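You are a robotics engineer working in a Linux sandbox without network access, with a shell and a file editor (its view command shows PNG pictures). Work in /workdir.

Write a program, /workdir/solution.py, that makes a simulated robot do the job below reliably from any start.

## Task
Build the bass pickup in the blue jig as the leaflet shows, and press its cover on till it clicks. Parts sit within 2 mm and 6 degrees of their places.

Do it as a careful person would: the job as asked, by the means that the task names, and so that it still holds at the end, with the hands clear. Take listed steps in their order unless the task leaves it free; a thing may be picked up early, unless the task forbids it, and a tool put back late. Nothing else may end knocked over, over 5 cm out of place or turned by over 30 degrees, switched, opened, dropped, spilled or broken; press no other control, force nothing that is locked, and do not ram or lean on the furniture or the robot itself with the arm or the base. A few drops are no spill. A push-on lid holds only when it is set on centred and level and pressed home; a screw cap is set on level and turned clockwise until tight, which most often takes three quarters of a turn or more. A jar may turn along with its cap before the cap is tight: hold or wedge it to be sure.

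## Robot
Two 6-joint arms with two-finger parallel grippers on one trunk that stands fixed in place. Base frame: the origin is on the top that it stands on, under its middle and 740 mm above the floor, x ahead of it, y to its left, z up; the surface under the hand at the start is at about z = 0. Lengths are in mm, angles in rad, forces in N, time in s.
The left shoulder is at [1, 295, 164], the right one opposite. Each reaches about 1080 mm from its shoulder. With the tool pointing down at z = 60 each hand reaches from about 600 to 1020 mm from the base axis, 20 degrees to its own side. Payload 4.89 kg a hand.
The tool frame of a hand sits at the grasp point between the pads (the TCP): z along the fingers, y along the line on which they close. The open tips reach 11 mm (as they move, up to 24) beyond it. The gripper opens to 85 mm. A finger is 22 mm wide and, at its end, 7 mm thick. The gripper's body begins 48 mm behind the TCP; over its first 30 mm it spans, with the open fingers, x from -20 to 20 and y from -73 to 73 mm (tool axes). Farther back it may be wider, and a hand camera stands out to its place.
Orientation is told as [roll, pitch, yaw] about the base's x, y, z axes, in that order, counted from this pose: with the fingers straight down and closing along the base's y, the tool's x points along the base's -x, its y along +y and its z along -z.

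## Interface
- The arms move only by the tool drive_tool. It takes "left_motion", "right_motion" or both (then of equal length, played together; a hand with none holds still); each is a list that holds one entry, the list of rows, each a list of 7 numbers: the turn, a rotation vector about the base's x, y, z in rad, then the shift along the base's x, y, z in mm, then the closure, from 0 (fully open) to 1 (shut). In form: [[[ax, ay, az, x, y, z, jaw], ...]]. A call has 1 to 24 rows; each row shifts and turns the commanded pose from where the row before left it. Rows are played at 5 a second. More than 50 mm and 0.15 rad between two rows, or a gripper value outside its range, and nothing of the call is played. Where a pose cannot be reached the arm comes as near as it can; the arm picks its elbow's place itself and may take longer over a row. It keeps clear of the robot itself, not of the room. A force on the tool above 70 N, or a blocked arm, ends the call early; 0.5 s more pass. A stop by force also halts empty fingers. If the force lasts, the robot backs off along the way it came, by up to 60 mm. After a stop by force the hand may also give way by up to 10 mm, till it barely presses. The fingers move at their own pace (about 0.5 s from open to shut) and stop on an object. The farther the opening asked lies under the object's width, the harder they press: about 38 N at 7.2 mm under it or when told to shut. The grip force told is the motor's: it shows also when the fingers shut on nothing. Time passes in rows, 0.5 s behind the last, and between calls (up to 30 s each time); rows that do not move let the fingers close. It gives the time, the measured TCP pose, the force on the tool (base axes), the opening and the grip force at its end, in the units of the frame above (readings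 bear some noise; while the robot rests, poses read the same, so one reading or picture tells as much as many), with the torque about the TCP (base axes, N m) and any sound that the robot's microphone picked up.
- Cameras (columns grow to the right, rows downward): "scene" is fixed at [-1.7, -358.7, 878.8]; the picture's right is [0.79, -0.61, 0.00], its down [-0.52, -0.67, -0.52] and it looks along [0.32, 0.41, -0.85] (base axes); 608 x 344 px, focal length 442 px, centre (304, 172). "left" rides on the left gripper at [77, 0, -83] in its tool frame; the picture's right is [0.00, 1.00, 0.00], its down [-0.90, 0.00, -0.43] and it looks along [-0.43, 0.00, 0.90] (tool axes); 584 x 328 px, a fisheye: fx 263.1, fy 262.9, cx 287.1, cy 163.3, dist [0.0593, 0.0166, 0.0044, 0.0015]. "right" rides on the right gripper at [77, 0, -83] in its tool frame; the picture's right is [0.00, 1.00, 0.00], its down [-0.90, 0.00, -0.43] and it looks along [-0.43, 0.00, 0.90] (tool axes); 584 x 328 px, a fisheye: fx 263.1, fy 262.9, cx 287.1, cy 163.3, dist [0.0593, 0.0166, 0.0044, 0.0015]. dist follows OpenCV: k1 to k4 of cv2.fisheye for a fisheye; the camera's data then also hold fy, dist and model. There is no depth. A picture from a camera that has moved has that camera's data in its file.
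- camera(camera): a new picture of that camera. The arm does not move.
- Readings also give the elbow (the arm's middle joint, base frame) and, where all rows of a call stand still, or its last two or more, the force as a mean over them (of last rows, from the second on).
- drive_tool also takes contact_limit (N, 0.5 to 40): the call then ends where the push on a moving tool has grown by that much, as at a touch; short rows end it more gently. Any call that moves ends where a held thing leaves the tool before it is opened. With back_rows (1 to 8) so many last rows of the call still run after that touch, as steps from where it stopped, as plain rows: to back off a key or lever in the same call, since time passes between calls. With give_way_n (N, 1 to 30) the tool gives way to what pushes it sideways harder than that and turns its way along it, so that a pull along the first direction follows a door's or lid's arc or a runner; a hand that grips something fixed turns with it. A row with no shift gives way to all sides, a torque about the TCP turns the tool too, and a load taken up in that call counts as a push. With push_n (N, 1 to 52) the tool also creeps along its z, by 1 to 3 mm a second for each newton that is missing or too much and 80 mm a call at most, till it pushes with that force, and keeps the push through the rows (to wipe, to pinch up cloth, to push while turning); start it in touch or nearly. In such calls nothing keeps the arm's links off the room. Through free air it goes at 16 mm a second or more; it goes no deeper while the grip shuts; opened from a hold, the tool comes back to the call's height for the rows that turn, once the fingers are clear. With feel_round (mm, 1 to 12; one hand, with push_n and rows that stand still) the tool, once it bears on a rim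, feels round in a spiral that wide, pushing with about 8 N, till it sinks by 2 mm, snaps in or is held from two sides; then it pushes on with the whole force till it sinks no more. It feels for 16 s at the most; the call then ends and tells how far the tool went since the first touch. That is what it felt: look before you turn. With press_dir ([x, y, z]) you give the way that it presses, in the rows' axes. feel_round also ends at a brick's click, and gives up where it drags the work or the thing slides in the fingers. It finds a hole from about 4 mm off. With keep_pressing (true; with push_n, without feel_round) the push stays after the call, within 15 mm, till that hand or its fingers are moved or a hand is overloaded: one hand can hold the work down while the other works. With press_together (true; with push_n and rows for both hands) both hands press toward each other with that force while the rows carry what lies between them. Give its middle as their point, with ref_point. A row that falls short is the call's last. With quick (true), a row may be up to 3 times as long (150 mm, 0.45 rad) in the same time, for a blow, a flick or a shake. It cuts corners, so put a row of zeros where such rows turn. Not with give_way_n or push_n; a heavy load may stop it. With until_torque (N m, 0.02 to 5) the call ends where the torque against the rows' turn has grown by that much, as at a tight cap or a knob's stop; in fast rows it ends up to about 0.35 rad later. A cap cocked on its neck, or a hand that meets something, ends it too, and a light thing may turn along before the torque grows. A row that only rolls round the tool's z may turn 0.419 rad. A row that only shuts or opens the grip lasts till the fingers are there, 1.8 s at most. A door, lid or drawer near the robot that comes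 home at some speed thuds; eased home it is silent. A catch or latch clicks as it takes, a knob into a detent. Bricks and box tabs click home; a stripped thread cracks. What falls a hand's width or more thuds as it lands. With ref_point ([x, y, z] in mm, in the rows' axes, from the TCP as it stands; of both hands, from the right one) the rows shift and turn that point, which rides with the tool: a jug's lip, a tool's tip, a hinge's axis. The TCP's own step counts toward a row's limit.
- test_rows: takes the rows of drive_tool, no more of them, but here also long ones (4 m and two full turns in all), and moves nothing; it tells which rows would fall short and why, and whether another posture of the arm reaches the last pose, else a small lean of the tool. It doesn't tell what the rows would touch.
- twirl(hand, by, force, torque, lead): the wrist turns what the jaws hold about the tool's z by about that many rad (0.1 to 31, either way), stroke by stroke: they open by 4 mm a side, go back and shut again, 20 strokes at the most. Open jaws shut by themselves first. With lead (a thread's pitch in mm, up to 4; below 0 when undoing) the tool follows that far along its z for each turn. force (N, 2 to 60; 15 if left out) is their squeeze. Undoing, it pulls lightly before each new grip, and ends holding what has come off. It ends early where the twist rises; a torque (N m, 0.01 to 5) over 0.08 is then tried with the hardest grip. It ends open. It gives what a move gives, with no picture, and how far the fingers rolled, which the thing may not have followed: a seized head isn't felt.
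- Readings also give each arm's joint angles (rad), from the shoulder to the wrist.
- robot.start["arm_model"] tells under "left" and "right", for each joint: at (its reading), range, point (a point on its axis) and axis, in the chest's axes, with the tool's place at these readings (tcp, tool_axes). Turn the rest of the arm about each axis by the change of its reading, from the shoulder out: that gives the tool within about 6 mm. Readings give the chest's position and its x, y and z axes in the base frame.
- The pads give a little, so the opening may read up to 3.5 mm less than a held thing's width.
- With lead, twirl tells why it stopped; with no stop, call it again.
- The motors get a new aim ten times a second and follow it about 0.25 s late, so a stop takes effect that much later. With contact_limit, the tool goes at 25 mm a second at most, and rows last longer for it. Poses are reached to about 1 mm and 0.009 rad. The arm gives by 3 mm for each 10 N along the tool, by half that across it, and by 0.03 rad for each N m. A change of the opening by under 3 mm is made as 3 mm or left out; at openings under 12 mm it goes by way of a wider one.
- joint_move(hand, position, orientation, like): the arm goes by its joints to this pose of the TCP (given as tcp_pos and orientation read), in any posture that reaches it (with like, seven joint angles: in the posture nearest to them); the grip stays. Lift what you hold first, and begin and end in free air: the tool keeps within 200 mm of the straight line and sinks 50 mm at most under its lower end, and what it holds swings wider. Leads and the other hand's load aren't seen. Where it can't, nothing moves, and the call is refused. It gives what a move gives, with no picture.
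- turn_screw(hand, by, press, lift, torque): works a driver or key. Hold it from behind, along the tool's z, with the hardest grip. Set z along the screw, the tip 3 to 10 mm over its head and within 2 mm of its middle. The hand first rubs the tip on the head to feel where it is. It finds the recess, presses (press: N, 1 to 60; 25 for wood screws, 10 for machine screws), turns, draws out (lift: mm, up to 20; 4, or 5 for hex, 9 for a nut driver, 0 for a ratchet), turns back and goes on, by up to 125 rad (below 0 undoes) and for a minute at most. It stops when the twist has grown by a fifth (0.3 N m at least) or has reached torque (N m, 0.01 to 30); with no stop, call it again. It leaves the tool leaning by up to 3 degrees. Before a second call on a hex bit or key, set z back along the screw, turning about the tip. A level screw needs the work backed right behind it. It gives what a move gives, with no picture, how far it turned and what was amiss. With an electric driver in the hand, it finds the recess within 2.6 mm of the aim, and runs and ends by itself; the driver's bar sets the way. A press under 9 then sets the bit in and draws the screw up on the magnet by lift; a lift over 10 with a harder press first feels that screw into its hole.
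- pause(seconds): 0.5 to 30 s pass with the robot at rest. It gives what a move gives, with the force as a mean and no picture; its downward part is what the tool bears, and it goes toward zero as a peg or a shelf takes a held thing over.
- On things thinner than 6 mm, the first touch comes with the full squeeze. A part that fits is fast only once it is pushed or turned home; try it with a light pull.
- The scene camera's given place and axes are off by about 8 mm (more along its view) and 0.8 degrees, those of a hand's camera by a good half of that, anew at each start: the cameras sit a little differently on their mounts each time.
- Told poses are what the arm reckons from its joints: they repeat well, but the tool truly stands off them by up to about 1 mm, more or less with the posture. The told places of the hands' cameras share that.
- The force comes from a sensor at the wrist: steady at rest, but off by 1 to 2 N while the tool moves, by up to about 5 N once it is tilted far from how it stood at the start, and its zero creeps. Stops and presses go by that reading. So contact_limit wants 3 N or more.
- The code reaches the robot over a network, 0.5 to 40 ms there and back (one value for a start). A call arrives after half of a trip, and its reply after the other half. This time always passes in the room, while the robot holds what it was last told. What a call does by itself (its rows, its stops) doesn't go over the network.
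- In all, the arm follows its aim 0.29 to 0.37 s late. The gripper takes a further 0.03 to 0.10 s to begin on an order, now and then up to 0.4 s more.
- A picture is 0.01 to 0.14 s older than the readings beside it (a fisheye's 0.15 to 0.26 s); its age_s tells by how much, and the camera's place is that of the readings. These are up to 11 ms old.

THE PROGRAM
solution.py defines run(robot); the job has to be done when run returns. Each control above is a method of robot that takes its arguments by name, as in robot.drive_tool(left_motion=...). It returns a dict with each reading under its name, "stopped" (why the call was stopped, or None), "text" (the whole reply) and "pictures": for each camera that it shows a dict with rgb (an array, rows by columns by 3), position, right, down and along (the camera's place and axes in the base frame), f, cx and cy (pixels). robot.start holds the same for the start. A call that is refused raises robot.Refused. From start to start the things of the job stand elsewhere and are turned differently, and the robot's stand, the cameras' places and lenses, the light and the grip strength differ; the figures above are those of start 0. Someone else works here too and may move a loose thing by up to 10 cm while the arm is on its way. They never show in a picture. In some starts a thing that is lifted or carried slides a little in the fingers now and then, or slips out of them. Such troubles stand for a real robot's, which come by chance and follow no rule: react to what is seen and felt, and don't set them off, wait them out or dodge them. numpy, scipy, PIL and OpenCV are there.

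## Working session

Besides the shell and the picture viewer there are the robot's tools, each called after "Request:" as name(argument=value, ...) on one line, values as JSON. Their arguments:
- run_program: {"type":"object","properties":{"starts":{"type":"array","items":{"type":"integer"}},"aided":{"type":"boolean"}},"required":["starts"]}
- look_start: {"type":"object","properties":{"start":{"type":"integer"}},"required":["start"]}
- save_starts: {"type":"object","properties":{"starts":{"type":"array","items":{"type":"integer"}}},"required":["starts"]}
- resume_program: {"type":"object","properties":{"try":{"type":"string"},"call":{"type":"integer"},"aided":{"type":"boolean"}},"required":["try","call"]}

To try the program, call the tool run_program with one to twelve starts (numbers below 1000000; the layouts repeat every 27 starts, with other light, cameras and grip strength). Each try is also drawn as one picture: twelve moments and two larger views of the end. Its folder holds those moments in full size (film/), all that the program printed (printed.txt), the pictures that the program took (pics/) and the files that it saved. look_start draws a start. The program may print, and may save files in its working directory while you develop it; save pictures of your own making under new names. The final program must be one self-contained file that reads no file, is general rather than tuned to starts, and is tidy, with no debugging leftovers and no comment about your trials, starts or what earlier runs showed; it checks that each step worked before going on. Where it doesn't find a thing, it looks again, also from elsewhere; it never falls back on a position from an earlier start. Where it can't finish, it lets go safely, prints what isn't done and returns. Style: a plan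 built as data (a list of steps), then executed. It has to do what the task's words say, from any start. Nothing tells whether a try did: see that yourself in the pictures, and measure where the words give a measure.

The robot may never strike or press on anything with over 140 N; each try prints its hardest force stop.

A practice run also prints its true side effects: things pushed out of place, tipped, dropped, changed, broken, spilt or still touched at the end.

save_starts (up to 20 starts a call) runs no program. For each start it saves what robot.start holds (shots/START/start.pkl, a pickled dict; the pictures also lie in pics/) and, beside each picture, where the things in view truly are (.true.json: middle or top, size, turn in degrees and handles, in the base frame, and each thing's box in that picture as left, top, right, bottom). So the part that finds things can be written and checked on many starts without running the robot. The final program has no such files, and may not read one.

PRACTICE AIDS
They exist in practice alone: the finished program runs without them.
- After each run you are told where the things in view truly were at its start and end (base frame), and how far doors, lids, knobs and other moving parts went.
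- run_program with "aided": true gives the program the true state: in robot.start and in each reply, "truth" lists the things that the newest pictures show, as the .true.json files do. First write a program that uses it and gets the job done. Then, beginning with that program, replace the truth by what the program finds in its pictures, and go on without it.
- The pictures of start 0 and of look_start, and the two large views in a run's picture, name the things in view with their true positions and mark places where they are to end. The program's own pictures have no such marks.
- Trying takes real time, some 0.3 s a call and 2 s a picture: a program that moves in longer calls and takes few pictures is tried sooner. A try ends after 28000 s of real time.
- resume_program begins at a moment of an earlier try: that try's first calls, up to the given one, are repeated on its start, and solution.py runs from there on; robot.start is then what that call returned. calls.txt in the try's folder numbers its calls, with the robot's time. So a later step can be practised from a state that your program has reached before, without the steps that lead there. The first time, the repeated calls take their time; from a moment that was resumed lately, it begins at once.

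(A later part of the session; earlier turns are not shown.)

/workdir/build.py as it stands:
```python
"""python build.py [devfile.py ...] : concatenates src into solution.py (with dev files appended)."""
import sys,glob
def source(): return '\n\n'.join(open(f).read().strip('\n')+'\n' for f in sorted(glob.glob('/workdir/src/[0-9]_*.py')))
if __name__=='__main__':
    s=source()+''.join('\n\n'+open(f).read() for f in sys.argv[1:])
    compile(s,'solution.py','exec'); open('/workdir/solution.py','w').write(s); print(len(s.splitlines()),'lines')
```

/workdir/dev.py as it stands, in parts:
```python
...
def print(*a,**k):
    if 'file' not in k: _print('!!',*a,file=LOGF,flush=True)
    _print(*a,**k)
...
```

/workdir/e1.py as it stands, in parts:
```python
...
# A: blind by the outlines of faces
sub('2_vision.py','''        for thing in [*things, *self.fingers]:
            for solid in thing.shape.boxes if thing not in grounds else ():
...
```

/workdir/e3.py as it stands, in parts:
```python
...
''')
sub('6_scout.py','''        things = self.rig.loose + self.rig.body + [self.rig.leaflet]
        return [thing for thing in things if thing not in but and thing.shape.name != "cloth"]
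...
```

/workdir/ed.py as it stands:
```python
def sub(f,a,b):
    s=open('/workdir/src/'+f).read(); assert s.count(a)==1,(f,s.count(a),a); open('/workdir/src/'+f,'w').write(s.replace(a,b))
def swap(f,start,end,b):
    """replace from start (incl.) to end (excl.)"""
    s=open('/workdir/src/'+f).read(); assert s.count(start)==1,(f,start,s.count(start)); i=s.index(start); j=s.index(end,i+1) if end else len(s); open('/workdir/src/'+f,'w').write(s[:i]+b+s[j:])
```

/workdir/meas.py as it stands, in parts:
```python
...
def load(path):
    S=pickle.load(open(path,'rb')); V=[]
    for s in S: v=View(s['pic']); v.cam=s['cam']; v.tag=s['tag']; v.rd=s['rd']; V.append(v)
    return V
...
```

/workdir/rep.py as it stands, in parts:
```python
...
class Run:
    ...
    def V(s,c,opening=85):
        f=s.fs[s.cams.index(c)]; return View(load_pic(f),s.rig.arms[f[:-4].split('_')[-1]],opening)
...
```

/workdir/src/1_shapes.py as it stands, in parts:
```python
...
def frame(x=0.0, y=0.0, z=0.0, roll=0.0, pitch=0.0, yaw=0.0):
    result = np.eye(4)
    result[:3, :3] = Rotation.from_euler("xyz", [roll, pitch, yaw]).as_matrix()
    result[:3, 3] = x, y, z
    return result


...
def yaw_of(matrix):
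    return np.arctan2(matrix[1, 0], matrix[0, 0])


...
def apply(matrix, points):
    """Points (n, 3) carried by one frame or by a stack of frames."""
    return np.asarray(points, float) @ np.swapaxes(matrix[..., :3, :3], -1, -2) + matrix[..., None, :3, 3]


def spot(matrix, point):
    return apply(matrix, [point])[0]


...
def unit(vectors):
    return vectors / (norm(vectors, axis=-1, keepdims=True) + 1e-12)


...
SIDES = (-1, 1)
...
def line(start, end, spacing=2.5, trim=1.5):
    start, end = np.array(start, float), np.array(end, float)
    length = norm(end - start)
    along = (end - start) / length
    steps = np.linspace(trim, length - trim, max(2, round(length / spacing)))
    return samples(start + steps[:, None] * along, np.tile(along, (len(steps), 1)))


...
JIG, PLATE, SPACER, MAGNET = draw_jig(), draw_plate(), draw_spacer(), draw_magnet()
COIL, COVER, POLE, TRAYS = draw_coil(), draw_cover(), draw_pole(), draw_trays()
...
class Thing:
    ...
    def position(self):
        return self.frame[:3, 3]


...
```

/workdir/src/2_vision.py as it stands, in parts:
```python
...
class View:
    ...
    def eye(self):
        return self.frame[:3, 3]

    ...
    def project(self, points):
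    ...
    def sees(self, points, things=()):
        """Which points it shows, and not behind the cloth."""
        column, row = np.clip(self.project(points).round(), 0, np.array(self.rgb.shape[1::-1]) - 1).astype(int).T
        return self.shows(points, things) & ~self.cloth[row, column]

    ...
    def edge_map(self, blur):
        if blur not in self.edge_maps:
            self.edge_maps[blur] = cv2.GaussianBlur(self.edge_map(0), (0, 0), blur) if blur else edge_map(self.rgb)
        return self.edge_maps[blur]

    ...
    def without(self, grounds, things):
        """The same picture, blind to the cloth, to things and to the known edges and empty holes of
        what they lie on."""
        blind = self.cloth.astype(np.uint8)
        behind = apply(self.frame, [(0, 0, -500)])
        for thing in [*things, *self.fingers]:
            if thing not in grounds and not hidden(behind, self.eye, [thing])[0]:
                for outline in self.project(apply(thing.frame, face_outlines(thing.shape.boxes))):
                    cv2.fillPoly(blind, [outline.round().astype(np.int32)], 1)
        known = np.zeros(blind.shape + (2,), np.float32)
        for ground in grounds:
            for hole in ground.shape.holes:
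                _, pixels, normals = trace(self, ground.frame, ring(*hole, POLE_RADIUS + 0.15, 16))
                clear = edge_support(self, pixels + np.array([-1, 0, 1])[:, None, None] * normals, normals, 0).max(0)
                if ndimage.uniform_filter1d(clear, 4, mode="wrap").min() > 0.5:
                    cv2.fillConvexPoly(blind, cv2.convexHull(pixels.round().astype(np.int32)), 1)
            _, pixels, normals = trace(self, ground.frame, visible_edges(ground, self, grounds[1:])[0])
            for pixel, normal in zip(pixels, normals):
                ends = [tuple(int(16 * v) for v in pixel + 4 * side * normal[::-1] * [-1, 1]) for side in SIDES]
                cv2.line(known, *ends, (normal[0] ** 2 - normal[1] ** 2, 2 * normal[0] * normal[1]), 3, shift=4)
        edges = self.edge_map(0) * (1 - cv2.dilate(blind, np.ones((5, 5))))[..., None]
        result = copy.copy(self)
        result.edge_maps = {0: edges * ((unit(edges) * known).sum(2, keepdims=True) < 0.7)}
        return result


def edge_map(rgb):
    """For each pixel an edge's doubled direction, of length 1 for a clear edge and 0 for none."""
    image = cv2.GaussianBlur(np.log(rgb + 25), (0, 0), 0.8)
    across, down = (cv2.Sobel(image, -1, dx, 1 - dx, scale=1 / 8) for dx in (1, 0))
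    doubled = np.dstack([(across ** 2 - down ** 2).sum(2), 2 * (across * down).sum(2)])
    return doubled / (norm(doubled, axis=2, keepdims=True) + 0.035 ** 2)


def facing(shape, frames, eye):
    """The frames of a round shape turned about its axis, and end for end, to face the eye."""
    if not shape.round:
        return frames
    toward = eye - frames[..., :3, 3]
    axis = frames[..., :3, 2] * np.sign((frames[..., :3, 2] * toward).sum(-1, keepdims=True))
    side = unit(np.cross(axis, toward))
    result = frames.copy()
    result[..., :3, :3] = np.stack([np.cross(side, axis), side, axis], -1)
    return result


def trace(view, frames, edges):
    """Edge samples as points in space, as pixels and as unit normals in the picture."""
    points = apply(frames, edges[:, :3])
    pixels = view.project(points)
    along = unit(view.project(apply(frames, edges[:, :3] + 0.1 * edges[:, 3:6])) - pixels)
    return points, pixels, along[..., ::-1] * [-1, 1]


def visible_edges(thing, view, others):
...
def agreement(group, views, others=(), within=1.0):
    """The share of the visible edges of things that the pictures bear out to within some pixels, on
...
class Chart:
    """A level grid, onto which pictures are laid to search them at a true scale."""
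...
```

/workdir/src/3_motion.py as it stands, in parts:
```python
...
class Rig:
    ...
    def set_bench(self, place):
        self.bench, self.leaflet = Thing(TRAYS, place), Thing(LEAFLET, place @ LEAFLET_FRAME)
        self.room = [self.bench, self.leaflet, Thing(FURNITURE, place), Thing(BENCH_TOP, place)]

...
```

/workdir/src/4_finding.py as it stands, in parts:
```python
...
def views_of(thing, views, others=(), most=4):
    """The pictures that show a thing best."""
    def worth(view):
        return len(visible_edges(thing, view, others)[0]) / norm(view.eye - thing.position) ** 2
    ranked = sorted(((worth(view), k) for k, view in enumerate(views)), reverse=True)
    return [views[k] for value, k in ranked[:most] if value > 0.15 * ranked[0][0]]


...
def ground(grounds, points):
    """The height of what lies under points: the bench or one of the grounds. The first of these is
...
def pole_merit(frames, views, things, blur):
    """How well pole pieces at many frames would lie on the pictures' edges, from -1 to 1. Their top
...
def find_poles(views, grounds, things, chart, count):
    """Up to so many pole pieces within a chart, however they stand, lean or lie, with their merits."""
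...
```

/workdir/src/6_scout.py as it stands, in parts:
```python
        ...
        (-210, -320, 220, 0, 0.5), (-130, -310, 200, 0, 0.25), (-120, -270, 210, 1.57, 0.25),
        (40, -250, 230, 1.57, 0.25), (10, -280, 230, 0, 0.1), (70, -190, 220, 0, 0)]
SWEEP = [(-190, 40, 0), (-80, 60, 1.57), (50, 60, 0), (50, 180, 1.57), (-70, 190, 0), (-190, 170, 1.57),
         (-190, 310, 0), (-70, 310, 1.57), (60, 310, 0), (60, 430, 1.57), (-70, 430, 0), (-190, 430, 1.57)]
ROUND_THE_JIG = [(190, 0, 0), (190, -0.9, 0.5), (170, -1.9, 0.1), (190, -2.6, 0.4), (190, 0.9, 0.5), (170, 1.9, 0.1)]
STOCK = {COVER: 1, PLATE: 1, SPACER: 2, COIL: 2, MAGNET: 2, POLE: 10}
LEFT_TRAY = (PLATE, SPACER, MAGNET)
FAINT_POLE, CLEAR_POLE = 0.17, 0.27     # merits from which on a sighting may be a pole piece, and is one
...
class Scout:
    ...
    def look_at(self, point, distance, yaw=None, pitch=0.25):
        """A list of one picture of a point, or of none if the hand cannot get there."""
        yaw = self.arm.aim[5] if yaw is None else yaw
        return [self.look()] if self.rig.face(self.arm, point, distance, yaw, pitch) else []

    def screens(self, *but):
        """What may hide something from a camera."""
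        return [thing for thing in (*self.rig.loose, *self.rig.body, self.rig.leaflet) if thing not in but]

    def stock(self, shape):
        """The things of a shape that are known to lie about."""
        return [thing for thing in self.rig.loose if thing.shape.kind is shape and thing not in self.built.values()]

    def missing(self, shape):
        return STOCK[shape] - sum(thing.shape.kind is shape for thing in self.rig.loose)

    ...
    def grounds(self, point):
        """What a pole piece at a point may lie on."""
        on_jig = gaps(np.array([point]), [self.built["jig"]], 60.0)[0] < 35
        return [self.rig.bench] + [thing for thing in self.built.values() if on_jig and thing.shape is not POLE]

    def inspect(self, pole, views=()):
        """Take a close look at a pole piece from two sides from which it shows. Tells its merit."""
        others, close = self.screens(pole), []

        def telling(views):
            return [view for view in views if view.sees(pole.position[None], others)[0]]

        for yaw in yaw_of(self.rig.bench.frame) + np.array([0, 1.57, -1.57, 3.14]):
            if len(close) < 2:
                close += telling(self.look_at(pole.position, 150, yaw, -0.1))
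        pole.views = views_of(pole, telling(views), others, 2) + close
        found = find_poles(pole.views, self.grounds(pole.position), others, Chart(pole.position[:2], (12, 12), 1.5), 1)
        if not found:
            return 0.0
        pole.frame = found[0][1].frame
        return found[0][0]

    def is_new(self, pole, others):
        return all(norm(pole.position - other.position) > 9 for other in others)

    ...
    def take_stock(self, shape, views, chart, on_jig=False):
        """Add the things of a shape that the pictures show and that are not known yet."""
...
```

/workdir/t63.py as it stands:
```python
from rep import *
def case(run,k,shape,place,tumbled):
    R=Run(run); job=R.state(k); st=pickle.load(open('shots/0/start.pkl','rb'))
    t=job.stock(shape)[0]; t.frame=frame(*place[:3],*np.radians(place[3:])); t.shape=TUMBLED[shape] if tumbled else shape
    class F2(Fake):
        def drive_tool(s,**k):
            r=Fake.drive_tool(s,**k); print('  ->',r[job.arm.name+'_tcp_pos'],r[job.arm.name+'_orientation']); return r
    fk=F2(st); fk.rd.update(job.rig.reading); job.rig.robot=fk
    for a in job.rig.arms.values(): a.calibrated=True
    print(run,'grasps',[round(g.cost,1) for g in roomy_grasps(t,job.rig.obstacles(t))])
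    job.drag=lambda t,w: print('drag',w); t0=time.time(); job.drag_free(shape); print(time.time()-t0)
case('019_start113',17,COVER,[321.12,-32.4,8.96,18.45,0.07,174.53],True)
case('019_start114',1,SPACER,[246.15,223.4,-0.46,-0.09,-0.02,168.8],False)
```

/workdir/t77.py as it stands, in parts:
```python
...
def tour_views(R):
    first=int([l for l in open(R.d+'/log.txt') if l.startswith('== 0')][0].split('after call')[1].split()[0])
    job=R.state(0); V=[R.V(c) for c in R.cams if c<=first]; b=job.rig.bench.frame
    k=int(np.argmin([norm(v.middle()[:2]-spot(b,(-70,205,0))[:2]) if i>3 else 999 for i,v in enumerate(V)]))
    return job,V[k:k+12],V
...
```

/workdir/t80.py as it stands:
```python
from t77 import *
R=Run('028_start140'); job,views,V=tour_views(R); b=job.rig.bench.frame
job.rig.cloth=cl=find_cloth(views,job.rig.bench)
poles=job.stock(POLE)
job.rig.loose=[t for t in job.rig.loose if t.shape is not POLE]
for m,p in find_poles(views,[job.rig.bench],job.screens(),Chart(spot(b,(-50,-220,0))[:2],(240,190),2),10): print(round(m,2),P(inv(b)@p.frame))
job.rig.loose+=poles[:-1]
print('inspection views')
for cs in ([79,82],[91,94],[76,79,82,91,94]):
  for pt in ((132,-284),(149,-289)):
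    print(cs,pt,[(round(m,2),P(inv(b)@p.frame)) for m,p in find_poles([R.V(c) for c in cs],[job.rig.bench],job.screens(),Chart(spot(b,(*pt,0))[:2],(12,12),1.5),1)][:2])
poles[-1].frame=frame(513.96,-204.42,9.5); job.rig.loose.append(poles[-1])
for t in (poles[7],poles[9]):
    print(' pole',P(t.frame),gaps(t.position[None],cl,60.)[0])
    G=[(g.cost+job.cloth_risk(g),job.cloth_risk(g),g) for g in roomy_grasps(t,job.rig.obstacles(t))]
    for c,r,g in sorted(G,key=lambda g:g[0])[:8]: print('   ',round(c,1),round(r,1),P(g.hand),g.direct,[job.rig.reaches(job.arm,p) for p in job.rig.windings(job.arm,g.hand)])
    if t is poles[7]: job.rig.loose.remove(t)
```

View /workdir/v/a.png

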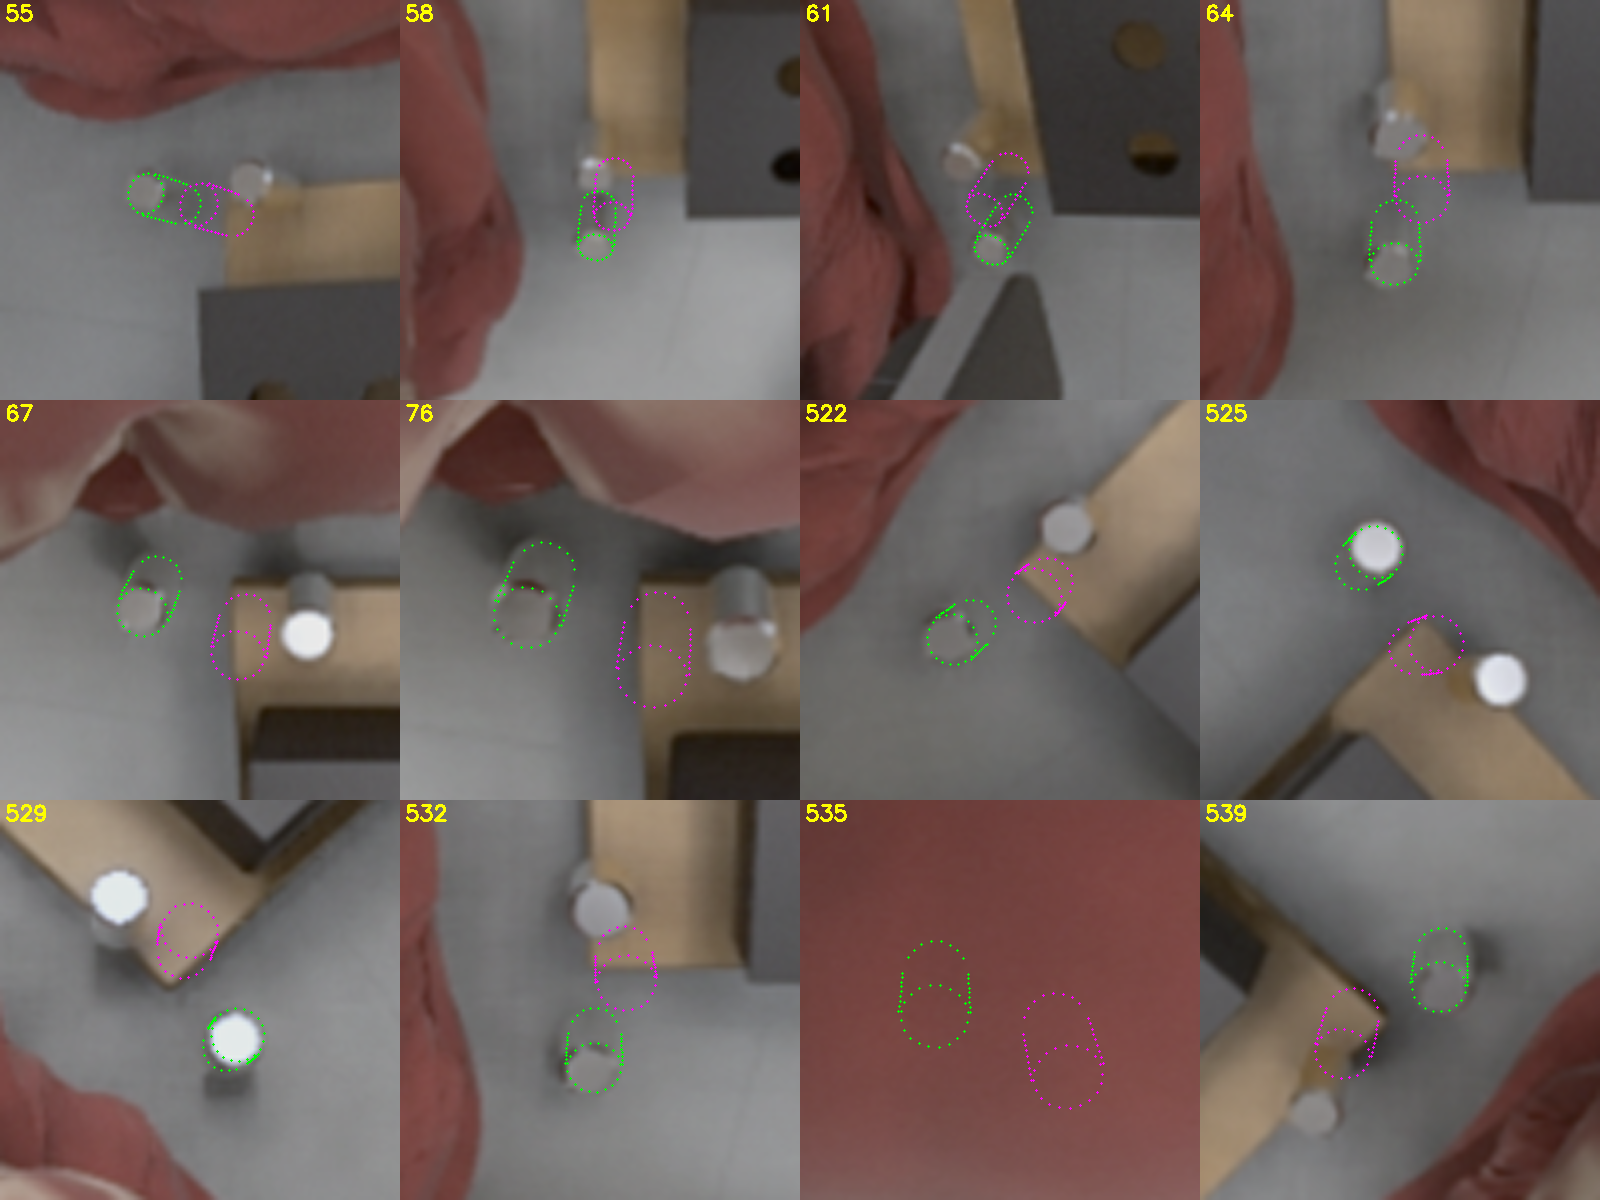

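```bash
cd /workdir && cat > e4.py <<'EOF'
from ed import *
swap('2_vision.py','''            _, pixels, normals = trace(self, ground.frame, visible_edges(ground, self, grounds[1:])[0])''','''        edges = self.edge_map(0) * (1''','''            edges = visible_edges(ground, self, grounds[1:])[0]
            ends = [self.project(apply(ground.frame, edges[:, :3] + 3.8 * side * edges[:, 3:6])) for side in SIDES]
            for start, end, (x, y) in zip(*ends, unit(ends[1] - ends[0])):
                cv2.line(known, (16 * start).astype(int), (16 * end).astype(int), (y * y - x * x, -2 * x * y), 3, shift=4)
''')
swap('6_scout.py','''    def inspect(self, pole, views=()):''','''    def is_new(''','''    def close_looks(self, pole):
        """Close pictures that show the place of a pole piece, each from another side."""
        eyes = []
        for yaw, pitch in CLOSE_LOOKS:
            for view in self.look_at(pole.position, 150, yaw_of(self.rig.bench.frame) + yaw, pitch):
                if view.sees(pole.position[None], self.screens(pole))[0] and all(norm(view.eye - eye) > 25 for eye in eyes):
                    eyes.append(view.eye)
                    yield view

    def inspect(self, pole, views=()):
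        """Take two close looks at a pole piece, and two more if they leave a doubt. Tells its merit."""
        others, looks = self.screens(pole), self.close_looks(pole)
        pole.views = views_of(pole, [view for view in views if view.sees(pole.position[None], others)[0]], others, 2)
        for _ in range(2):
            pole.views += itertools.islice(looks, 2)
            found = find_poles(pole.views, self.grounds(pole.position), others, Chart(pole.position[:2], (12, 12), 1.5), 1)
            if not found:
                return 0.0
            merit, pole.frame = found[0][0], found[0][1].frame
            if abs(merit - (FAINT_POLE + CLEAR_POLE) / 2) > 0.09:
                break
        return merit

''')
sub('6_scout.py','''STOCK = {''','''CLOSE_LOOKS = [(0, -0.1), (1.57, -0.1), (0.8, 0.3), (-1.57, -0.1), (3.14, -0.1), (-0.8, 0.3), (2.4, 0.3)]
STOCK = {''')
sub('6_scout.py','''(40, -250, 230, 1.57, 0.25), (10''','''(40, -250, 230, 1.57, 0.25), (125, -275, 220, 1.57, 0.25), (10''')
sub('6_scout.py','''(60, 310, 0), (60, 430, 1.57)''','''(60, 310, 0), (160, 280, -1.57), (60, 430, 1.57)''')
EOF
python e4.py && python t80.py 2>&1 | head -20; grep -n "SWEEP = " -A2 src/6_scout.py
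```

```text
0.51 [-165.5  -203.82    9.5     0.     -0.     -0.02]
0.5 [-165.02 -286.29    9.5     0.     -0.     -0.02]
0.44 [ -65.   -236.67   17.5     0.     -0.     -0.02]
0.43 [-123.7  -296.98    9.5     0.     -0.     -0.02]
0.43 [ -13.65 -127.01   17.5     0.     -0.     -0.02]
0.41 [ -85.71 -327.99    9.5     0.     -0.     -0.02]
0.37 [-129.2  -325.3     9.5     0.     -0.     -0.02]
0.3 [  10.15 -303.67    9.5     0.     -0.     -0.02]
0.29 [ 119.48 -287.37   17.5     0.     -0.     -0.02]
0.25 [ 127.63 -291.88   10.62   -0.     28.19  155.71]
inspection views
[79, 82] (132, -284) [(np.float64(0.27), array([ 132.17, -284.  ,   17.5 ,    0.  ,   -0.  ,   -0.02])), (np.float64(0.26), array([ 130.47, -293.65,   10.62,   -0.  ,   26.59, -164.55]))]
[79, 82] (149, -289) [(np.float64(0.28), array([ 162.85, -291.48,    4.75,  -72.98,   90.  ,   62.01])), (np.float64(0.19), array([ 141.68, -287.32,    9.5 ,    0.  ,   -0.  ,   -0.02]))]
[91, 94] (132, -284) []
[91, 94] (149, -289) []
[76, 79, 82, 91, 94] (132, -284) [(np.float64(0.29), array([ 132.  , -284.  ,   17.5 ,    0.  ,   -0.  ,   -0.02])), (np.float64(0.27), array([ 130.47, -293.82,   10.62,   -0.  ,   26.59, -164.55]))]
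[76, 79, 82, 91, 94] (149, -289) [(np.float64(0.32), array([ 163.02, -291.83,    4.75,  -70.97,   90.  ,   62.01])), (np.float64(0.19), array([ 141.83, -287.67,    9.5 ,    0.  ,   -0.  ,   -0.02]))]
 pole [ 484.81 -202.6    17.5     0.      0.      0.  ] 36.48581394740347
    2.9 0.0 [ 484.81 -196.85   45.82    0.    -11.46  -90.  ] True [np.True_]
    13.1 0.7 [ 484.81 -194.98   41.91    0.    -24.06  -90.  ] False [np.True_]
8:SWEEP = [(-190, 40, 0), (-80, 60, 1.57), (50, 60, 0), (50, 180, 1.57), (-70, 190, 0), (-190, 170, 1.57),
9-         (-190, 310, 0), (-70, 310, 1.57), (60, 310, 0), (160, 280, -1.57), (60, 430, 1.57), (-70, 430, 0), (-190, 430, 1.57)]
10-ROUND_THE_JIG = [(190, 0, 0), (190, -0.9, 0.5), (170, -1.9, 0.1), (190, -2.6, 0.4), (190, 0.9, 0.5), (170, 1.9, 0.1)]
```

```bash
cd /workdir && cat > t81.py <<'EOF'
from t77 import *
R=Run('028_start140'); job,views,V=tour_views(R); b=job.rig.bench.frame
job.rig.loose.remove(job.stock(POLE)[-1]); ims=[]
for c in (55,58,61,76,79,82):
    v=R.V(c); w=v.without([job.rig.bench],job.screens())
    fr=np.array([b@frame(132.17,-284,17.5),b@frame(149,-289,9.5),b@frame(127.63,-291.88,10.62,0,np.radians(28.2),np.radians(155.7))])
    print(c,v.eye.round(),pole_merit(fr,[w],job.screens(),0.8))
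    p=v.project(spot(b,(140,-288,10))[None])[0]
    a=cv2.resize(cv2.getRectSubPix((255*(v.rgb/255)**.7).clip(0,255).astype(np.uint8),(100,100),tuple(map(float,p))),None,fx=3,fy=3,interpolation=cv2.INTER_CUBIC)
    e=cv2.resize(cv2.getRectSubPix((255*norm(w.edge_map(0),axis=2)).astype(np.uint8),(100,100),tuple(map(float,p))),None,fx=3,fy=3,interpolation=0); e=np.dstack([e]*3)
    for f,col in zip(fr,((255,0,255),(0,255,0),(255,128,0))):
        for q in (v.project(apply(facing(POLE,f,v.eye),POLE.edges[:,:3]))-p+50)*3: cv2.circle(e,tuple(int(x) for x in q),1,col,-1)
    ims.append(np.vstack([a,e]))
cv2.imwrite('v/a.png',np.hstack(ims)[...,::-1])
EOF
python t81.py
```

```text
55 [ 393. -162.  234.] [0.05 0.2  0.  ]
58 [ 330. -188.  231.] [0.02 0.12 0.  ]
61 [370. -98. 216.] [0.02 0.01 0.  ]
76 [ 490. -258.  148.] [0.25 0.13 0.05]
79 [ 491. -257.  148.] [0.27 0.17 0.04]
82 [459. 213. 155.] [0. 0. 0.]
```

View /workdir/v/a.png

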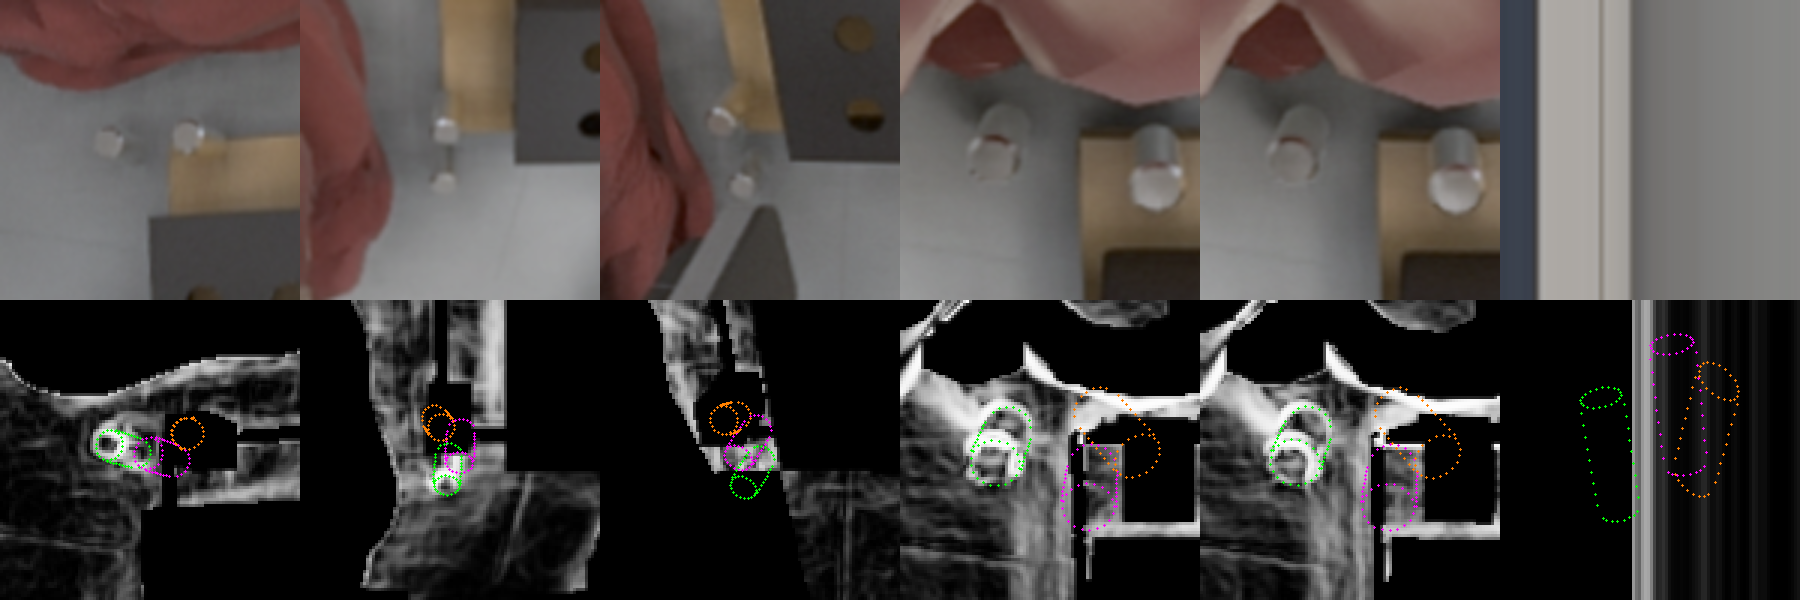

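```bash
cd /workdir && cat > t82.py <<'EOF'
from t77 import *
import off
from multiprocessing import Pool
G=edge_map.__globals__
old=edge_map
def make(sig,soft,share=1.0):
    def em(rgb):
        image = cv2.GaussianBlur(np.log(rgb + 25), (0, 0), 0.8)
        across, down = (cv2.Sobel(image, -1, dx, 1 - dx, scale=1 / 8) for dx in (1, 0))
        broad = sum((s * cv2.GaussianBlur(s, (0, 0), sig)).sum(2) for s in (across, down))
        keep = np.clip(1 - share*broad / ((across ** 2 + down ** 2).sum(2) + 1e-9), 0, 1)
        doubled = np.dstack([(across ** 2 - down ** 2).sum(2), 2 * (across * down).sum(2)]) * keep[...,None] ** 2
        return doubled / (norm(doubled, axis=2, keepdims=True) + soft ** 2)
    return em
MAPS={'old':old,'s3':make(3,0.025),'s4':make(4,0.028),'s4b':make(4,0.02)}
def one(d):
    cv2.setNumThreads(1)
    try: R=Run(d); job,views,V=tour_views(R)
    except Exception as e: return []
    b=job.rig.bench.frame; real=[t.position for t in job.stock(POLE)]
    if d.endswith(('140','113')): real=[p for p in real if norm(spot(inv(b),p)[:2]-(132,-284))>6]+[spot(b,(149,-289,9.5))]
    job.rig.loose=[t for t in job.rig.loose if t.shape is not POLE]; out=[]
    for n,em in MAPS.items():
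        G['edge_map']=em
        for v in views: v.edge_maps={}
        F=find_poles(views,[job.rig.bench],job.screens(),Chart(spot(b,(-50,-220,0))[:2],(240,190),2),10)
        for p in real: out.append((n,d,1,max([m for m,t in F if norm(t.position-p)<5],default=0),spot(inv(b),p)))
        for m,t in F:
            if min(norm(t.position-p) for p in real)>=5: out.append((n,d,0,m,spot(inv(b),t.position)))
    return out
if __name__=='__main__':
    rows=sum(Pool(2).map(one,sorted(glob.glob('runs/028_*')+glob.glob('runs/022_*')+['runs/019_start113','runs/019_start114'])),[])
    pickle.dump(rows,open('t82.pkl','wb'))
    for n in MAPS:
        r=np.array([x[3] for x in rows if x[0]==n and x[2]]); f=np.array(sorted([x[3] for x in rows if x[0]==n and not x[2]]))
        print(n,len(r),'real low',np.sort(r)[:16].round(2),'median',np.median(r).round(2),'\n   phantoms',len(f),f[-12:].round(2))
EOF
time timeout 570 python t82.py
```

```text
real	9m30.007s
user	0m0.431s
sys	0m0.077s
```

```bash
cd /workdir && pkill -f t82.py; export OMP_NUM_THREADS=1 OPENBLAS_NUM_THREADS=1; time python -c "
from t82 import *
t0=time.time(); r=one('runs/028_start140'); print(time.time()-t0)
for x in r: print(x[0],x[2],round(x[3],2),x[4].round())
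"
```

```text
37.13342881202698
old 1 0.51 [-166. -204.   10.]
old 1 0.5 [-165. -287.   10.]
old 1 0.44 [ -65. -237.   18.]
old 1 0.43 [-124. -297.   10.]
old 1 0.43 [ -14. -127.   17.]
old 1 0.41 [ -86. -328.   10.]
old 1 0.37 [-129. -326.   10.]
old 1 0.29 [ 120. -288.   17.]
old 1 0.3 [  10. -304.   10.]
old 1 0 [ 149. -289.   10.]
old 0 0.25 [ 128. -292.   11.]
s3 1 0.49 [-166. -204.   10.]
s3 1 0.46 [-165. -287.   10.]
s3 1 0.4 [ -65. -237.   18.]
s3 1 0.41 [-124. -297.   10.]
s3 1 0.41 [ -14. -127.   17.]
s3 1 0.4 [ -86. -328.   10.]
s3 1 0.36 [-129. -326.   10.]
s3 1 0.26 [ 120. -288.   17.]
s3 1 0.29 [  10. -304.   10.]
s3 1 0.17 [ 149. -289.   10.]
s3 0 0.24 [ 128. -292.   11.]
s4 1 0.5 [-166. -204.   10.]
s4 1 0.48 [-165. -287.   10.]
s4 1 0.42 [ -65. -237.   18.]
s4 1 0.42 [-124. -297.   10.]
s4 1 0.42 [ -14. -127.   17.]
s4 1 0.41 [ -86. -328.   10.]
s4 1 0.37 [-129. -326.   10.]
s4 1 0.27 [ 120. -288.   17.]
s4 1 0.29 [  10. -304.   10.]
s4 1 0.18 [ 149. -289.   10.]
s4 0 0.25 [ 128. -292.   11.]
s4b 1 0.52 [-166. -204.   10.]
s4b 1 0.5 [-165. -287.   10.]
s4b 1 0.43 [ -65. -237.   18.]
s4b 1 0.43 [-124. -297.   10.]
s4b 1 0.43 [ -14. -127.   17.]
s4b 1 0.44 [ -86. -328.   10.]
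s4b 1 0.4 [-129. -326.   10.]
s4b 1 0.29 [ 120. -288.   17.]
s4b 1 0.32 [  10. -304.   10.]
s4b 1 0.2 [ 149. -289.   10.]
s4b 0 0.27 [ 128. -292.   11.]
real	0m37.610s
user	0m37.106s
sys	0m0.458s
```

```bash
cd /workdir && export OMP_NUM_THREADS=1 OPENBLAS_NUM_THREADS=1 && sed -i "s/^MAPS=.*/MAPS={'old':old,'s4b':make(4,0.022)}/" t82.py && time timeout 570 python t82.py
```

```text
old 240 real low [0.   0.   0.17 0.17 0.18 0.21 0.21 0.22 0.23 0.23 0.25 0.26 0.27 0.28 0.28 0.28] median 0.4 
   phantoms 75 [0.2  0.21 0.21 0.21 0.21 0.22 0.24 0.25 0.25 0.26 0.27 0.27]
s4b 240 real low [0.   0.17 0.18 0.18 0.19 0.21 0.21 0.22 0.22 0.23 0.24 0.27 0.28 0.28 0.28 0.28] median 0.41 
   phantoms 36 [0.2  0.2  0.2  0.2  0.21 0.21 0.22 0.23 0.25 0.26 0.26 0.27]
real	4m19.637s
user	7m55.863s
sys	0m2.103s
```

```bash
cd /workdir && cat t49.py; cat t51.py; python - <<'EOF'
import pickle,numpy as np
rows=pickle.load(open('/workdir/t82.pkl','rb'))
for x in rows:
    if x[0]=='s4b' and ((x[2] and x[3]<0.25) or (not x[2] and x[3]>0.19)): print(x[1][5:],x[2],round(x[3],2),x[4].round())
EOF
```

```text
from rep import *
# replay the whole survey (finding only) on recorded tours
for d in ['016_start%d'%k for k in (58,64,68,74,75,77,78)]+['014_start%d'%k for k in (1,7,12,19)]:
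    R=Run(d); old=R.state(0); t=time.time()
    first=int([l for l in open(R.d+'/log.txt') if l.startswith('== 0')][0].split('after call')[1].split()[0])
    V=[R.V(c) for c in R.cams if c<=first]; views=V[7:19]
    s=object.__new__(Scout); s.rig=R.rig; s.rig.set_bench(old.rig.bench.frame); s.arm=s.rig.arms['right']; s.mishaps=[]
    s.built={'jig':Thing(JIG,old.built['jig'].frame)}; s.rig.loose=[s.built['jig']]
    cl=find_cloth(views,s.rig.bench); oc=[x for x in old.rig.loose if x.shape.name=='cloth']
    out=''
    for shape in (COVER,PLATE,SPACER,COIL,MAGNET):
        s.take_stock(shape,views,None)
        for th in s.stock(shape):
            o=[x for x in old.rig.loose if x.shape is shape]
            e=min((th.position-x.position for x in o),key=norm) if o else th.position
            out+=f' {shape.name[:4]}{np.round(e,1) if norm(e)>0.8 else "."}'
        out+=' MISSING '*s.missing(shape)
    print(d,out,'cloth',[np.r_[c.shape.low,c.shape.high].round() for c in cl+oc],round(time.time()-t))
"""dry run of all steps with a fake robot, vision stubbed"""
from rep import *
R=Run(sys.argv[1]); job=R.state(0); st=pickle.load(open('shots/0/start.pkl','rb'))
class F2(Fake):
    n=0
    def drive_tool(s,**k):
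        r=Fake.drive_tool(s,**k); s.n+=1; n=job.arm.name
        w=getattr(job,'want',0)
        if k.get(n+'_motion') and abs(r[n+'_width']-(w-8))<0.01: r[n+'_width']=s.rd[n+'_width']=w
        if 'contact_limit' in k: pass
        return r
fk=F2(st); fk.rd.update(job.rig.reading); job.rig.robot=fk
job.confirm=lambda t:True; job.refit=lambda v,p:True; job.look=lambda:None; job.sight=lambda *a:True
job.watch_grip=job.gauge_pole=lambda:None; job.inspect=lambda *a:True
def check(step,thing): thing.frame=job.seat_of(step); return True
job.check_seat=check
for a in job.rig.arms.values(): a.calibrated=True
take=job.take
def t(thing,grasp): job.want=grasp.width; print('   ',job.arm.name,P(thing.frame),'hand',P(inv(thing.frame)@grasp.hand),grasp.width,grasp.opening,round(grasp.cost,1),grasp.direct); take(thing,grasp)
job.take=t
sd=job.set_down
def s(): sd(); print('    set down')
job.set_down=s
for step in PLAN:
    t0=time.time(); job.build(step); print(step.name,fk.n,round(time.time()-t0,1))
019_start113 1 0.18 [ 150. -289.   10.]
019_start113 1 0.18 [ 149. -289.   10.]
019_start113 0 0.21 [ 128. -292.   11.]
019_start114 1 0 [ -34. -307.   10.]
019_start114 0 0.26 [-107. -296.   10.]
019_start114 0 0.2 [ 156. -261.    5.]
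019_start114 0 0.2 [ 113. -175.   18.]
019_start114 0 0.2 [ 108. -158.   18.]
019_start114 0 0.2 [ 101. -259.   18.]
019_start114 0 0.2 [-120. -272.   22.]
022_start110 1 0.24 [  84. -107.   10.]
022_start110 1 0.21 [  84. -285.   17.]
022_start116 1 0.17 [ 106. -105.   10.]
022_start116 0 0.2 [ -22. -114.   10.]
022_start121 1 0.22 [ 120. -287.   17.]
022_start121 0 0.22 [ 130. -290.   11.]
022_start124 0 0.27 [ 118. -293.   11.]
022_start130 0 0.25 [-146. -138.    8.]
028_start139 0 0.21 [ -66. -301.    8.]
028_start140 1 0.19 [ 149. -289.   10.]
028_start140 0 0.26 [ 128. -292.   11.]
028_start142 0 0.2 [-166. -227.    5.]
028_start142 0 0.19 [  54. -303.    5.]
028_start144 0 0.23 [  11. -118.   11.]
028_start156 1 0.23 [  86. -285.   17.]
028_start156 1 0.22 [ -53. -115.   11.]
028_start158 1 0.21 [ 103. -106.   10.]
```

```bash
cd /workdir && export OMP_NUM_THREADS=1 OPENBLAS_NUM_THREADS=1 && cat > t83.py <<'EOF'
from t82 import *
def one(d):
    cv2.setNumThreads(1)
    R=Run(d); old,views,V=tour_views(R); res=[]
    for n,em in MAPS.items():
        G['edge_map']=em
        for v in views: v.edge_maps={}
        s=object.__new__(Scout); s.rig=R.rig; s.rig.set_bench(old.rig.bench.frame); s.arm=s.rig.arms['right']; s.mishaps=[]
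        s.built={'jig':Thing(JIG,old.built['jig'].frame)}; s.rig.loose=[s.built['jig']]; out=''
        for shape in (COVER,PLATE,SPACER,COIL,MAGNET):
            s.take_stock(shape,views,None)
            for th in s.stock(shape):
                o=[x for x in old.rig.loose if x.shape is shape]
                e=min((th.position-x.position for x in o),key=norm) if o else th.position
                out+=f' {shape.name[:4]}{np.round(e,1) if norm(e)>0.8 else ""} {agreement([th],views_of(th,views),s.screens(th)):.2f}'
            out+=' MISSING '*s.missing(shape)
        res.append(f'{d[5:]} {n} {out}')
    return res
if __name__=='__main__':
    for r in Pool(2).imap(one,sorted(glob.glob('runs/028_*')+glob.glob('runs/022_*'))): print('\n'.join(r),flush=True)
EOF
time timeout 575 python t83.py
```

```text
022_start110 old  cove 0.89 base 0.94 spac 0.93 spac 0.90 coil 0.95 coil 0.98 magn 0.96 magn 0.86
022_start110 s4b  cove 0.89 base[-0.3 -0.5  0.7] 0.95 spac 0.93 spac 0.89 coil 0.98 coil 0.95 magn 0.96 magn 0.89multiprocessing.pool.RemoteTraceback: 
"""
Traceback (most recent call last):
  File "/workdir/t83.py", line 4, in one
    R=Run(d); old,views,V=tour_views(R); res=[]
                          ~~~~~~~~~~^^^
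  File "/workdir/t77.py", line 4, in tour_views
    first=int([l for l in open(R.d+'/log.txt') if l.startswith('== 0')][0].split('after call')[1].split()[0])
              ~~~~~~~~~~~~~~~~~~~~~~~~~~~~~~~~~~~~~~~~~~~~~~~~~~~~~~~~~^^^
IndexError: list index out of range
"""

The above exception was the direct cause of the following exception:

Traceback (most recent call last):
  File "/workdir/t83.py", line 20, in <module>
    for r in Pool(2).imap(one,sorted(glob.glob('runs/028_*')+glob.glob('runs/022_*'))): print('\n'.join(r),flush=True)
             ~~~~~~~~~~~~^^^^^^^^^^^^^^^^^^^^^^^^^^^^^^^^^^^^^^^^^^^^^^^^^^^^^^^^^^^^^
IndexError: list index out of range

real	0m40.558s
user	1m18.227s
sys	0m1.563s
```

```bash
cd /workdir && export OMP_NUM_THREADS=1 OPENBLAS_NUM_THREADS=1 && sed -i "s/sorted(glob.glob('runs\/028_\*')+glob.glob('runs\/022_\*'))/[d for d in sorted(glob.glob('runs\/028_*')+glob.glob('runs\/022_*')) if os.path.exists(d+'\/state00.pkl')]/" t83.py && time timeout 575 python t83.py
```

```text
022_start110 old  cove 0.89 base 0.94 spac 0.93 spac 0.90 coil 0.95 coil 0.98 magn 0.96 magn 0.86
022_start110 s4b  cove 0.89 base[-0.3 -0.5  0.7] 0.95 spac 0.93 spac 0.89 coil 0.98 coil 0.95 magn 0.96 magn 0.89
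022_start116 old  cove 0.93 base 0.77 spac 0.93 spac 0.89 coil[-0.3  0.2  0.7] 0.93 coil 0.94 magn 0.93 magn[ 0.2 -0.7  0.7] 0.89
022_start116 s4b  cove[-0.1  0.1  0.8] 0.88 base 0.75 spac 0.89 spac 0.93 coil 0.94 coil 0.93 magn 0.93 magn[ 0.2 -0.7  0.6] 0.89
022_start119 old  cove 0.95 base 0.93 spac 0.90 spac 0.89 coil[-0.1  0.2  0.8] 0.93 coil 0.99 magn 0.96 magn 0.93
022_start119 s4b  cove 0.96 base 0.93 spac 0.90 spac 0.88 coil 0.99 coil[-0.2  0.2  0.8] 0.93 magn 1.00 magn 0.93
022_start121 old  cove[-0.3  0.3  0.8] 0.96 base 0.98 spac 0.92 spac 0.90 coil 0.93 coil 0.95 magn 0.96 magn 0.96
022_start121 s4b  cove[-0.4  0.3  0.8] 0.95 base 0.98 spac 0.90 spac 0.92 coil 0.95 coil 0.94 magn 0.96 magn 0.96
022_start123 old  cove[-0.3  0.2  0.7] 0.94 base 0.96 spac 0.88 spac 0.93 coil[-0.3  0.3  0.8] 0.92 coil 0.99 magn 0.93 magn 0.99
022_start123 s4b  cove 0.94 base 0.94 spac 0.93 spac 0.88 coil[-0.1  0.3  0.8] 0.92 coil[-0.2  0.2  0.7] 0.99 magn 1.00 magn 0.93
022_start124 old  cove 0.94 base 0.97 spac 0.92 spac 0.84 coil[-0.   0.1  1.1] 0.97 coil 0.97 magn 1.00 magn 0.96
022_start124 s4b  cove 0.93 base 0.97 spac 0.92 spac 0.84 coil[0.  0.1 1.1] 0.96 coil 0.97 magn 1.00 magn 0.96
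022_start125 old  cove 0.96 base 0.96 spac 0.91 spac 0.98 coil 0.99 coil[0.  0.1 1.2] 0.95 magn 0.96 magn 0.98
022_start125 s4b  cove 0.96 base 0.96 spac 0.98 spac 0.91 coil 0.99 coil[0.  0.1 1.2] 0.95 magn 0.93 magn 0.99
022_start130 old  cove 0.93 base 0.92 spac 0.85 spac 0.92 coil[-0.2  0.   1. ] 0.96 coil 0.99 magn 1.00 magn 0.96
022_start130 s4b  cove 0.92 base 0.92 spac 0.85 spac 0.93 coil[-0.2  0.1  1. ] 0.96 coil 0.99 magn 0.93 magn 0.96
022_start133 old  cove 0.93 base 0.90 spac 0.92 spac 0.89 coil 0.95 coil 0.94 magn 0.99 magn 0.92
022_start133 s4b  cove 0.90 base 0.91 spac 0.92 spac 0.89 coil 0.94 coil 0.95 magn 0.99 magn 0.96
022_start134 old  cove 0.93 base 1.00 spac 0.91 spac 0.92 coil 0.97 coil[-0.2  0.1  0.8] 0.97 magn 0.96 magn 0.96
022_start134 s4b  cove 0.94 base 1.00 spac 0.91 spac 0.90 coil 0.98 coil[-0.2  0.1  0.8] 0.97 magn 0.96 magn 0.96
028_start111 old  cove 0.94 base 0.91 spac 0.93 spac 0.89 coil 0.96 coil 0.93 magn 0.96 magn 0.89
028_start111 s4b  cove 0.94 base 0.92 spac 0.93 spac 0.89 coil 0.97 coil 0.93 magn 0.96 magn 0.82
028_start132 old  cove 0.93 base 0.99 spac 0.89 spac 0.94 coil 0.96 coil[-0.3  0.3  0.7] 0.99 magn 0.99 magn 1.00
028_start132 s4b  cove 0.94 base 0.99 spac 0.89 spac 0.94 coil 0.96 coil[-0.2  0.2  0.8] 0.99 magn 0.99 magn 1.00
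028_start139 old  cove 0.95 base 0.95 spac 0.85 spac 0.93 coil 0.99 coil[-0.2  0.1  1. ] 0.97 magn[ 0.  -0.7  0.5] 0.96 magn 0.96
028_start139 s4b  cove 0.94 base 0.95 spac 0.84 spac 0.93 coil[-0.1  0.1  1. ] 0.97 coil 0.99 magn[-0.1 -0.7  0.3] 0.96 magn 0.96
028_start140 old  cove 0.95 base 0.96 spac 0.94 spac 0.91 coil 0.88 coil[-0.2  0.3  0.7] 0.98 magn 0.96 magn 0.86
028_start140 s4b  cove[-0.2  0.3  0.8] 0.95 base 0.96 spac 0.95 spac 0.91 coil 0.89 coil 0.98 magn 0.96 magn 0.93
028_start141 old  cove 0.93 base 0.90 spac 0.94 spac 0.93 coil[-0.1  0.1  0.9] 0.97 coil 1.00 magn 0.96 magn 0.82
028_start141 s4b  cove 0.94 base 0.88 spac 0.94 spac 0.93 coil[-0.1  0.1  1. ] 0.97 coil 1.00 magn 0.96 magn 0.82
028_start142 old  cove 0.93 base 0.87 spac 0.93 spac 0.86 coil[-0.1  0.1  1. ] 0.97 coil 0.98 magn 0.96 magn 0.96
028_start142 s4b  cove 0.93 base 0.89 spac 0.93 spac 0.86 coil 0.98 coil[-0.1  0.1  0.8] 0.97 magn 0.96 magn 0.96
028_start144 old  cove 0.91 base 0.92 spac 0.94 spac 0.88 coil 0.97 coil 0.98 magn 0.96 magn 0.96
028_start144 s4b  cove[-0.2  0.4  0.9] 0.86 base 0.92 spac 0.94 spac 0.88 coil 0.97 coil 0.98 magn 0.96 magn 0.96
028_start153 old  cove[-0.5  0.2  0.9] 0.89 base 0.97 spac 0.93 spac 0.90 coil 0.94 coil 0.93 magn 1.00 magn 0.89
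028_start153 s4b  cove[-0.5  0.2  0.8] 0.89 base 0.96 spac 0.93 spac 0.90 coil 0.95 coil 0.93 magn 1.00 magn 0.86
028_start154 old  cove[-0.   0.3  1.4] 0.89 base 0.99 spac 0.94 spac 0.92 coil 0.88 coil 0.94 magn 1.00 magn 0.96
028_start154 s4b  cove[-0.   0.3  1.3] 0.92 base 0.99 spac 0.95 spac 0.91 coil 0.94 coil[-0.1  0.3  0.8] 0.88 magn 1.00 magn 0.96
028_start155 old  cove[-0.5  0.4  0.6] 0.91 base 0.99 spac 0.94 spac 0.91 coil[-0.2  0.2  1.1] 0.97 coil[-0.3  0.4  0.7] 0.97 magn[-0.1 -0.6 -0.5] 0.93 magn 1.00
028_start155 s4b  cove[-0.5  0.4  0.7] 0.91 base 0.99 spac 0.90 spac 0.94 coil[-0.3  0.4  0.8] 0.96 coil[-0.3  0.2  1. ] 0.97 magn[-0.2 -0.6 -0.8] 0.93 magn 1.00
028_start156 old  cove 0.95 base 0.89 spac 0.92 spac 0.84 coil 0.96 coil 0.99 magn 1.00 magn 0.96
028_start156 s4b  cove 0.94 base 0.89 spac 0.84 spac 0.93 coil 0.99 coil 0.97 magn 1.00 magn 0.96
028_start158 old  cove[-0.   0.2  0.9] 0.94 base 0.92 spac 0.92 spac 0.89 coil 0.93 coil[-0.1  0.2  0.8] 0.99 magn 0.98 magn 0.96
028_start158 s4b  cove[-0.   0.1  1. ] 0.91 base 0.91 spac 0.92 spac 0.90 coil[-0.   0.2  0.8] 0.93 coil 0.99 magn 0.98 magn 0.96
real	7m8.327s
user	14m0.013s
sys	0m7.935s
```

```bash
cd /workdir && export OMP_NUM_THREADS=1 OPENBLAS_NUM_THREADS=1 && cat > e5.py <<'EOF'
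from ed import *
swap('2_vision.py','def edge_map(rgb):','def facing(','''def edge_map(rgb):
    """For each pixel an edge's doubled direction, of length 1 for a clear edge and 0 for none or for
    the broad slope of a shadow."""
    image = cv2.GaussianBlur(np.log(rgb + 25), (0, 0), 0.8)
    across, down = slopes = [cv2.Sobel(image, -1, dx, 1 - dx, scale=1 / 8) for dx in (1, 0)]
    broad = sum(slope * cv2.GaussianBlur(slope, (0, 0), 4) for slope in slopes).sum(2)
    narrow = np.clip(1 - broad / ((across ** 2 + down ** 2).sum(2) + 1e-9), 0, 1)
    doubled = np.dstack([(across ** 2 - down ** 2).sum(2), 2 * (across * down).sum(2)]) * narrow[..., None] ** 2
    return doubled / (norm(doubled, axis=2, keepdims=True) + 0.022 ** 2)


''')
EOF
python e5.py && sed -i 's/job.inspect=lambda \*a:True/job.inspect=lambda *a:0.5/' t51.py && python - <<'EOF' 2>&1 | cut -c1-250
src=open('t63.py').read().split("case('019")[0]
exec(src)
case('028_start156',4,MAGNET,[313.52,191.22,5.28,91.49,-1.57,177.63],True)
case('028_start158',4,MAGNET,[219.44,180.34,-1.79,0.32,-0.31,65.26],False)
case('028_start158',4,MAGNET,[219.44,180.34,0,0.32,-0.31,65.26],False)
case('028_start139',2,SPACER,[324.38,26.42,4.86,-27.98,-0.02,14.79],True)
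case('019_start113',17,COVER,[321.12,-32.4,8.96,18.45,0.07,174.53],True)
case('019_start114',1,SPACER,[246.15,223.4,-0.46,-0.09,-0.02,168.8],False)
EOF
```

```text
Traceback (most recent call last):
  File "<stdin>", line 3, in <module>
  File "<string>", line 4, in case
IndexError: list index out of range
```

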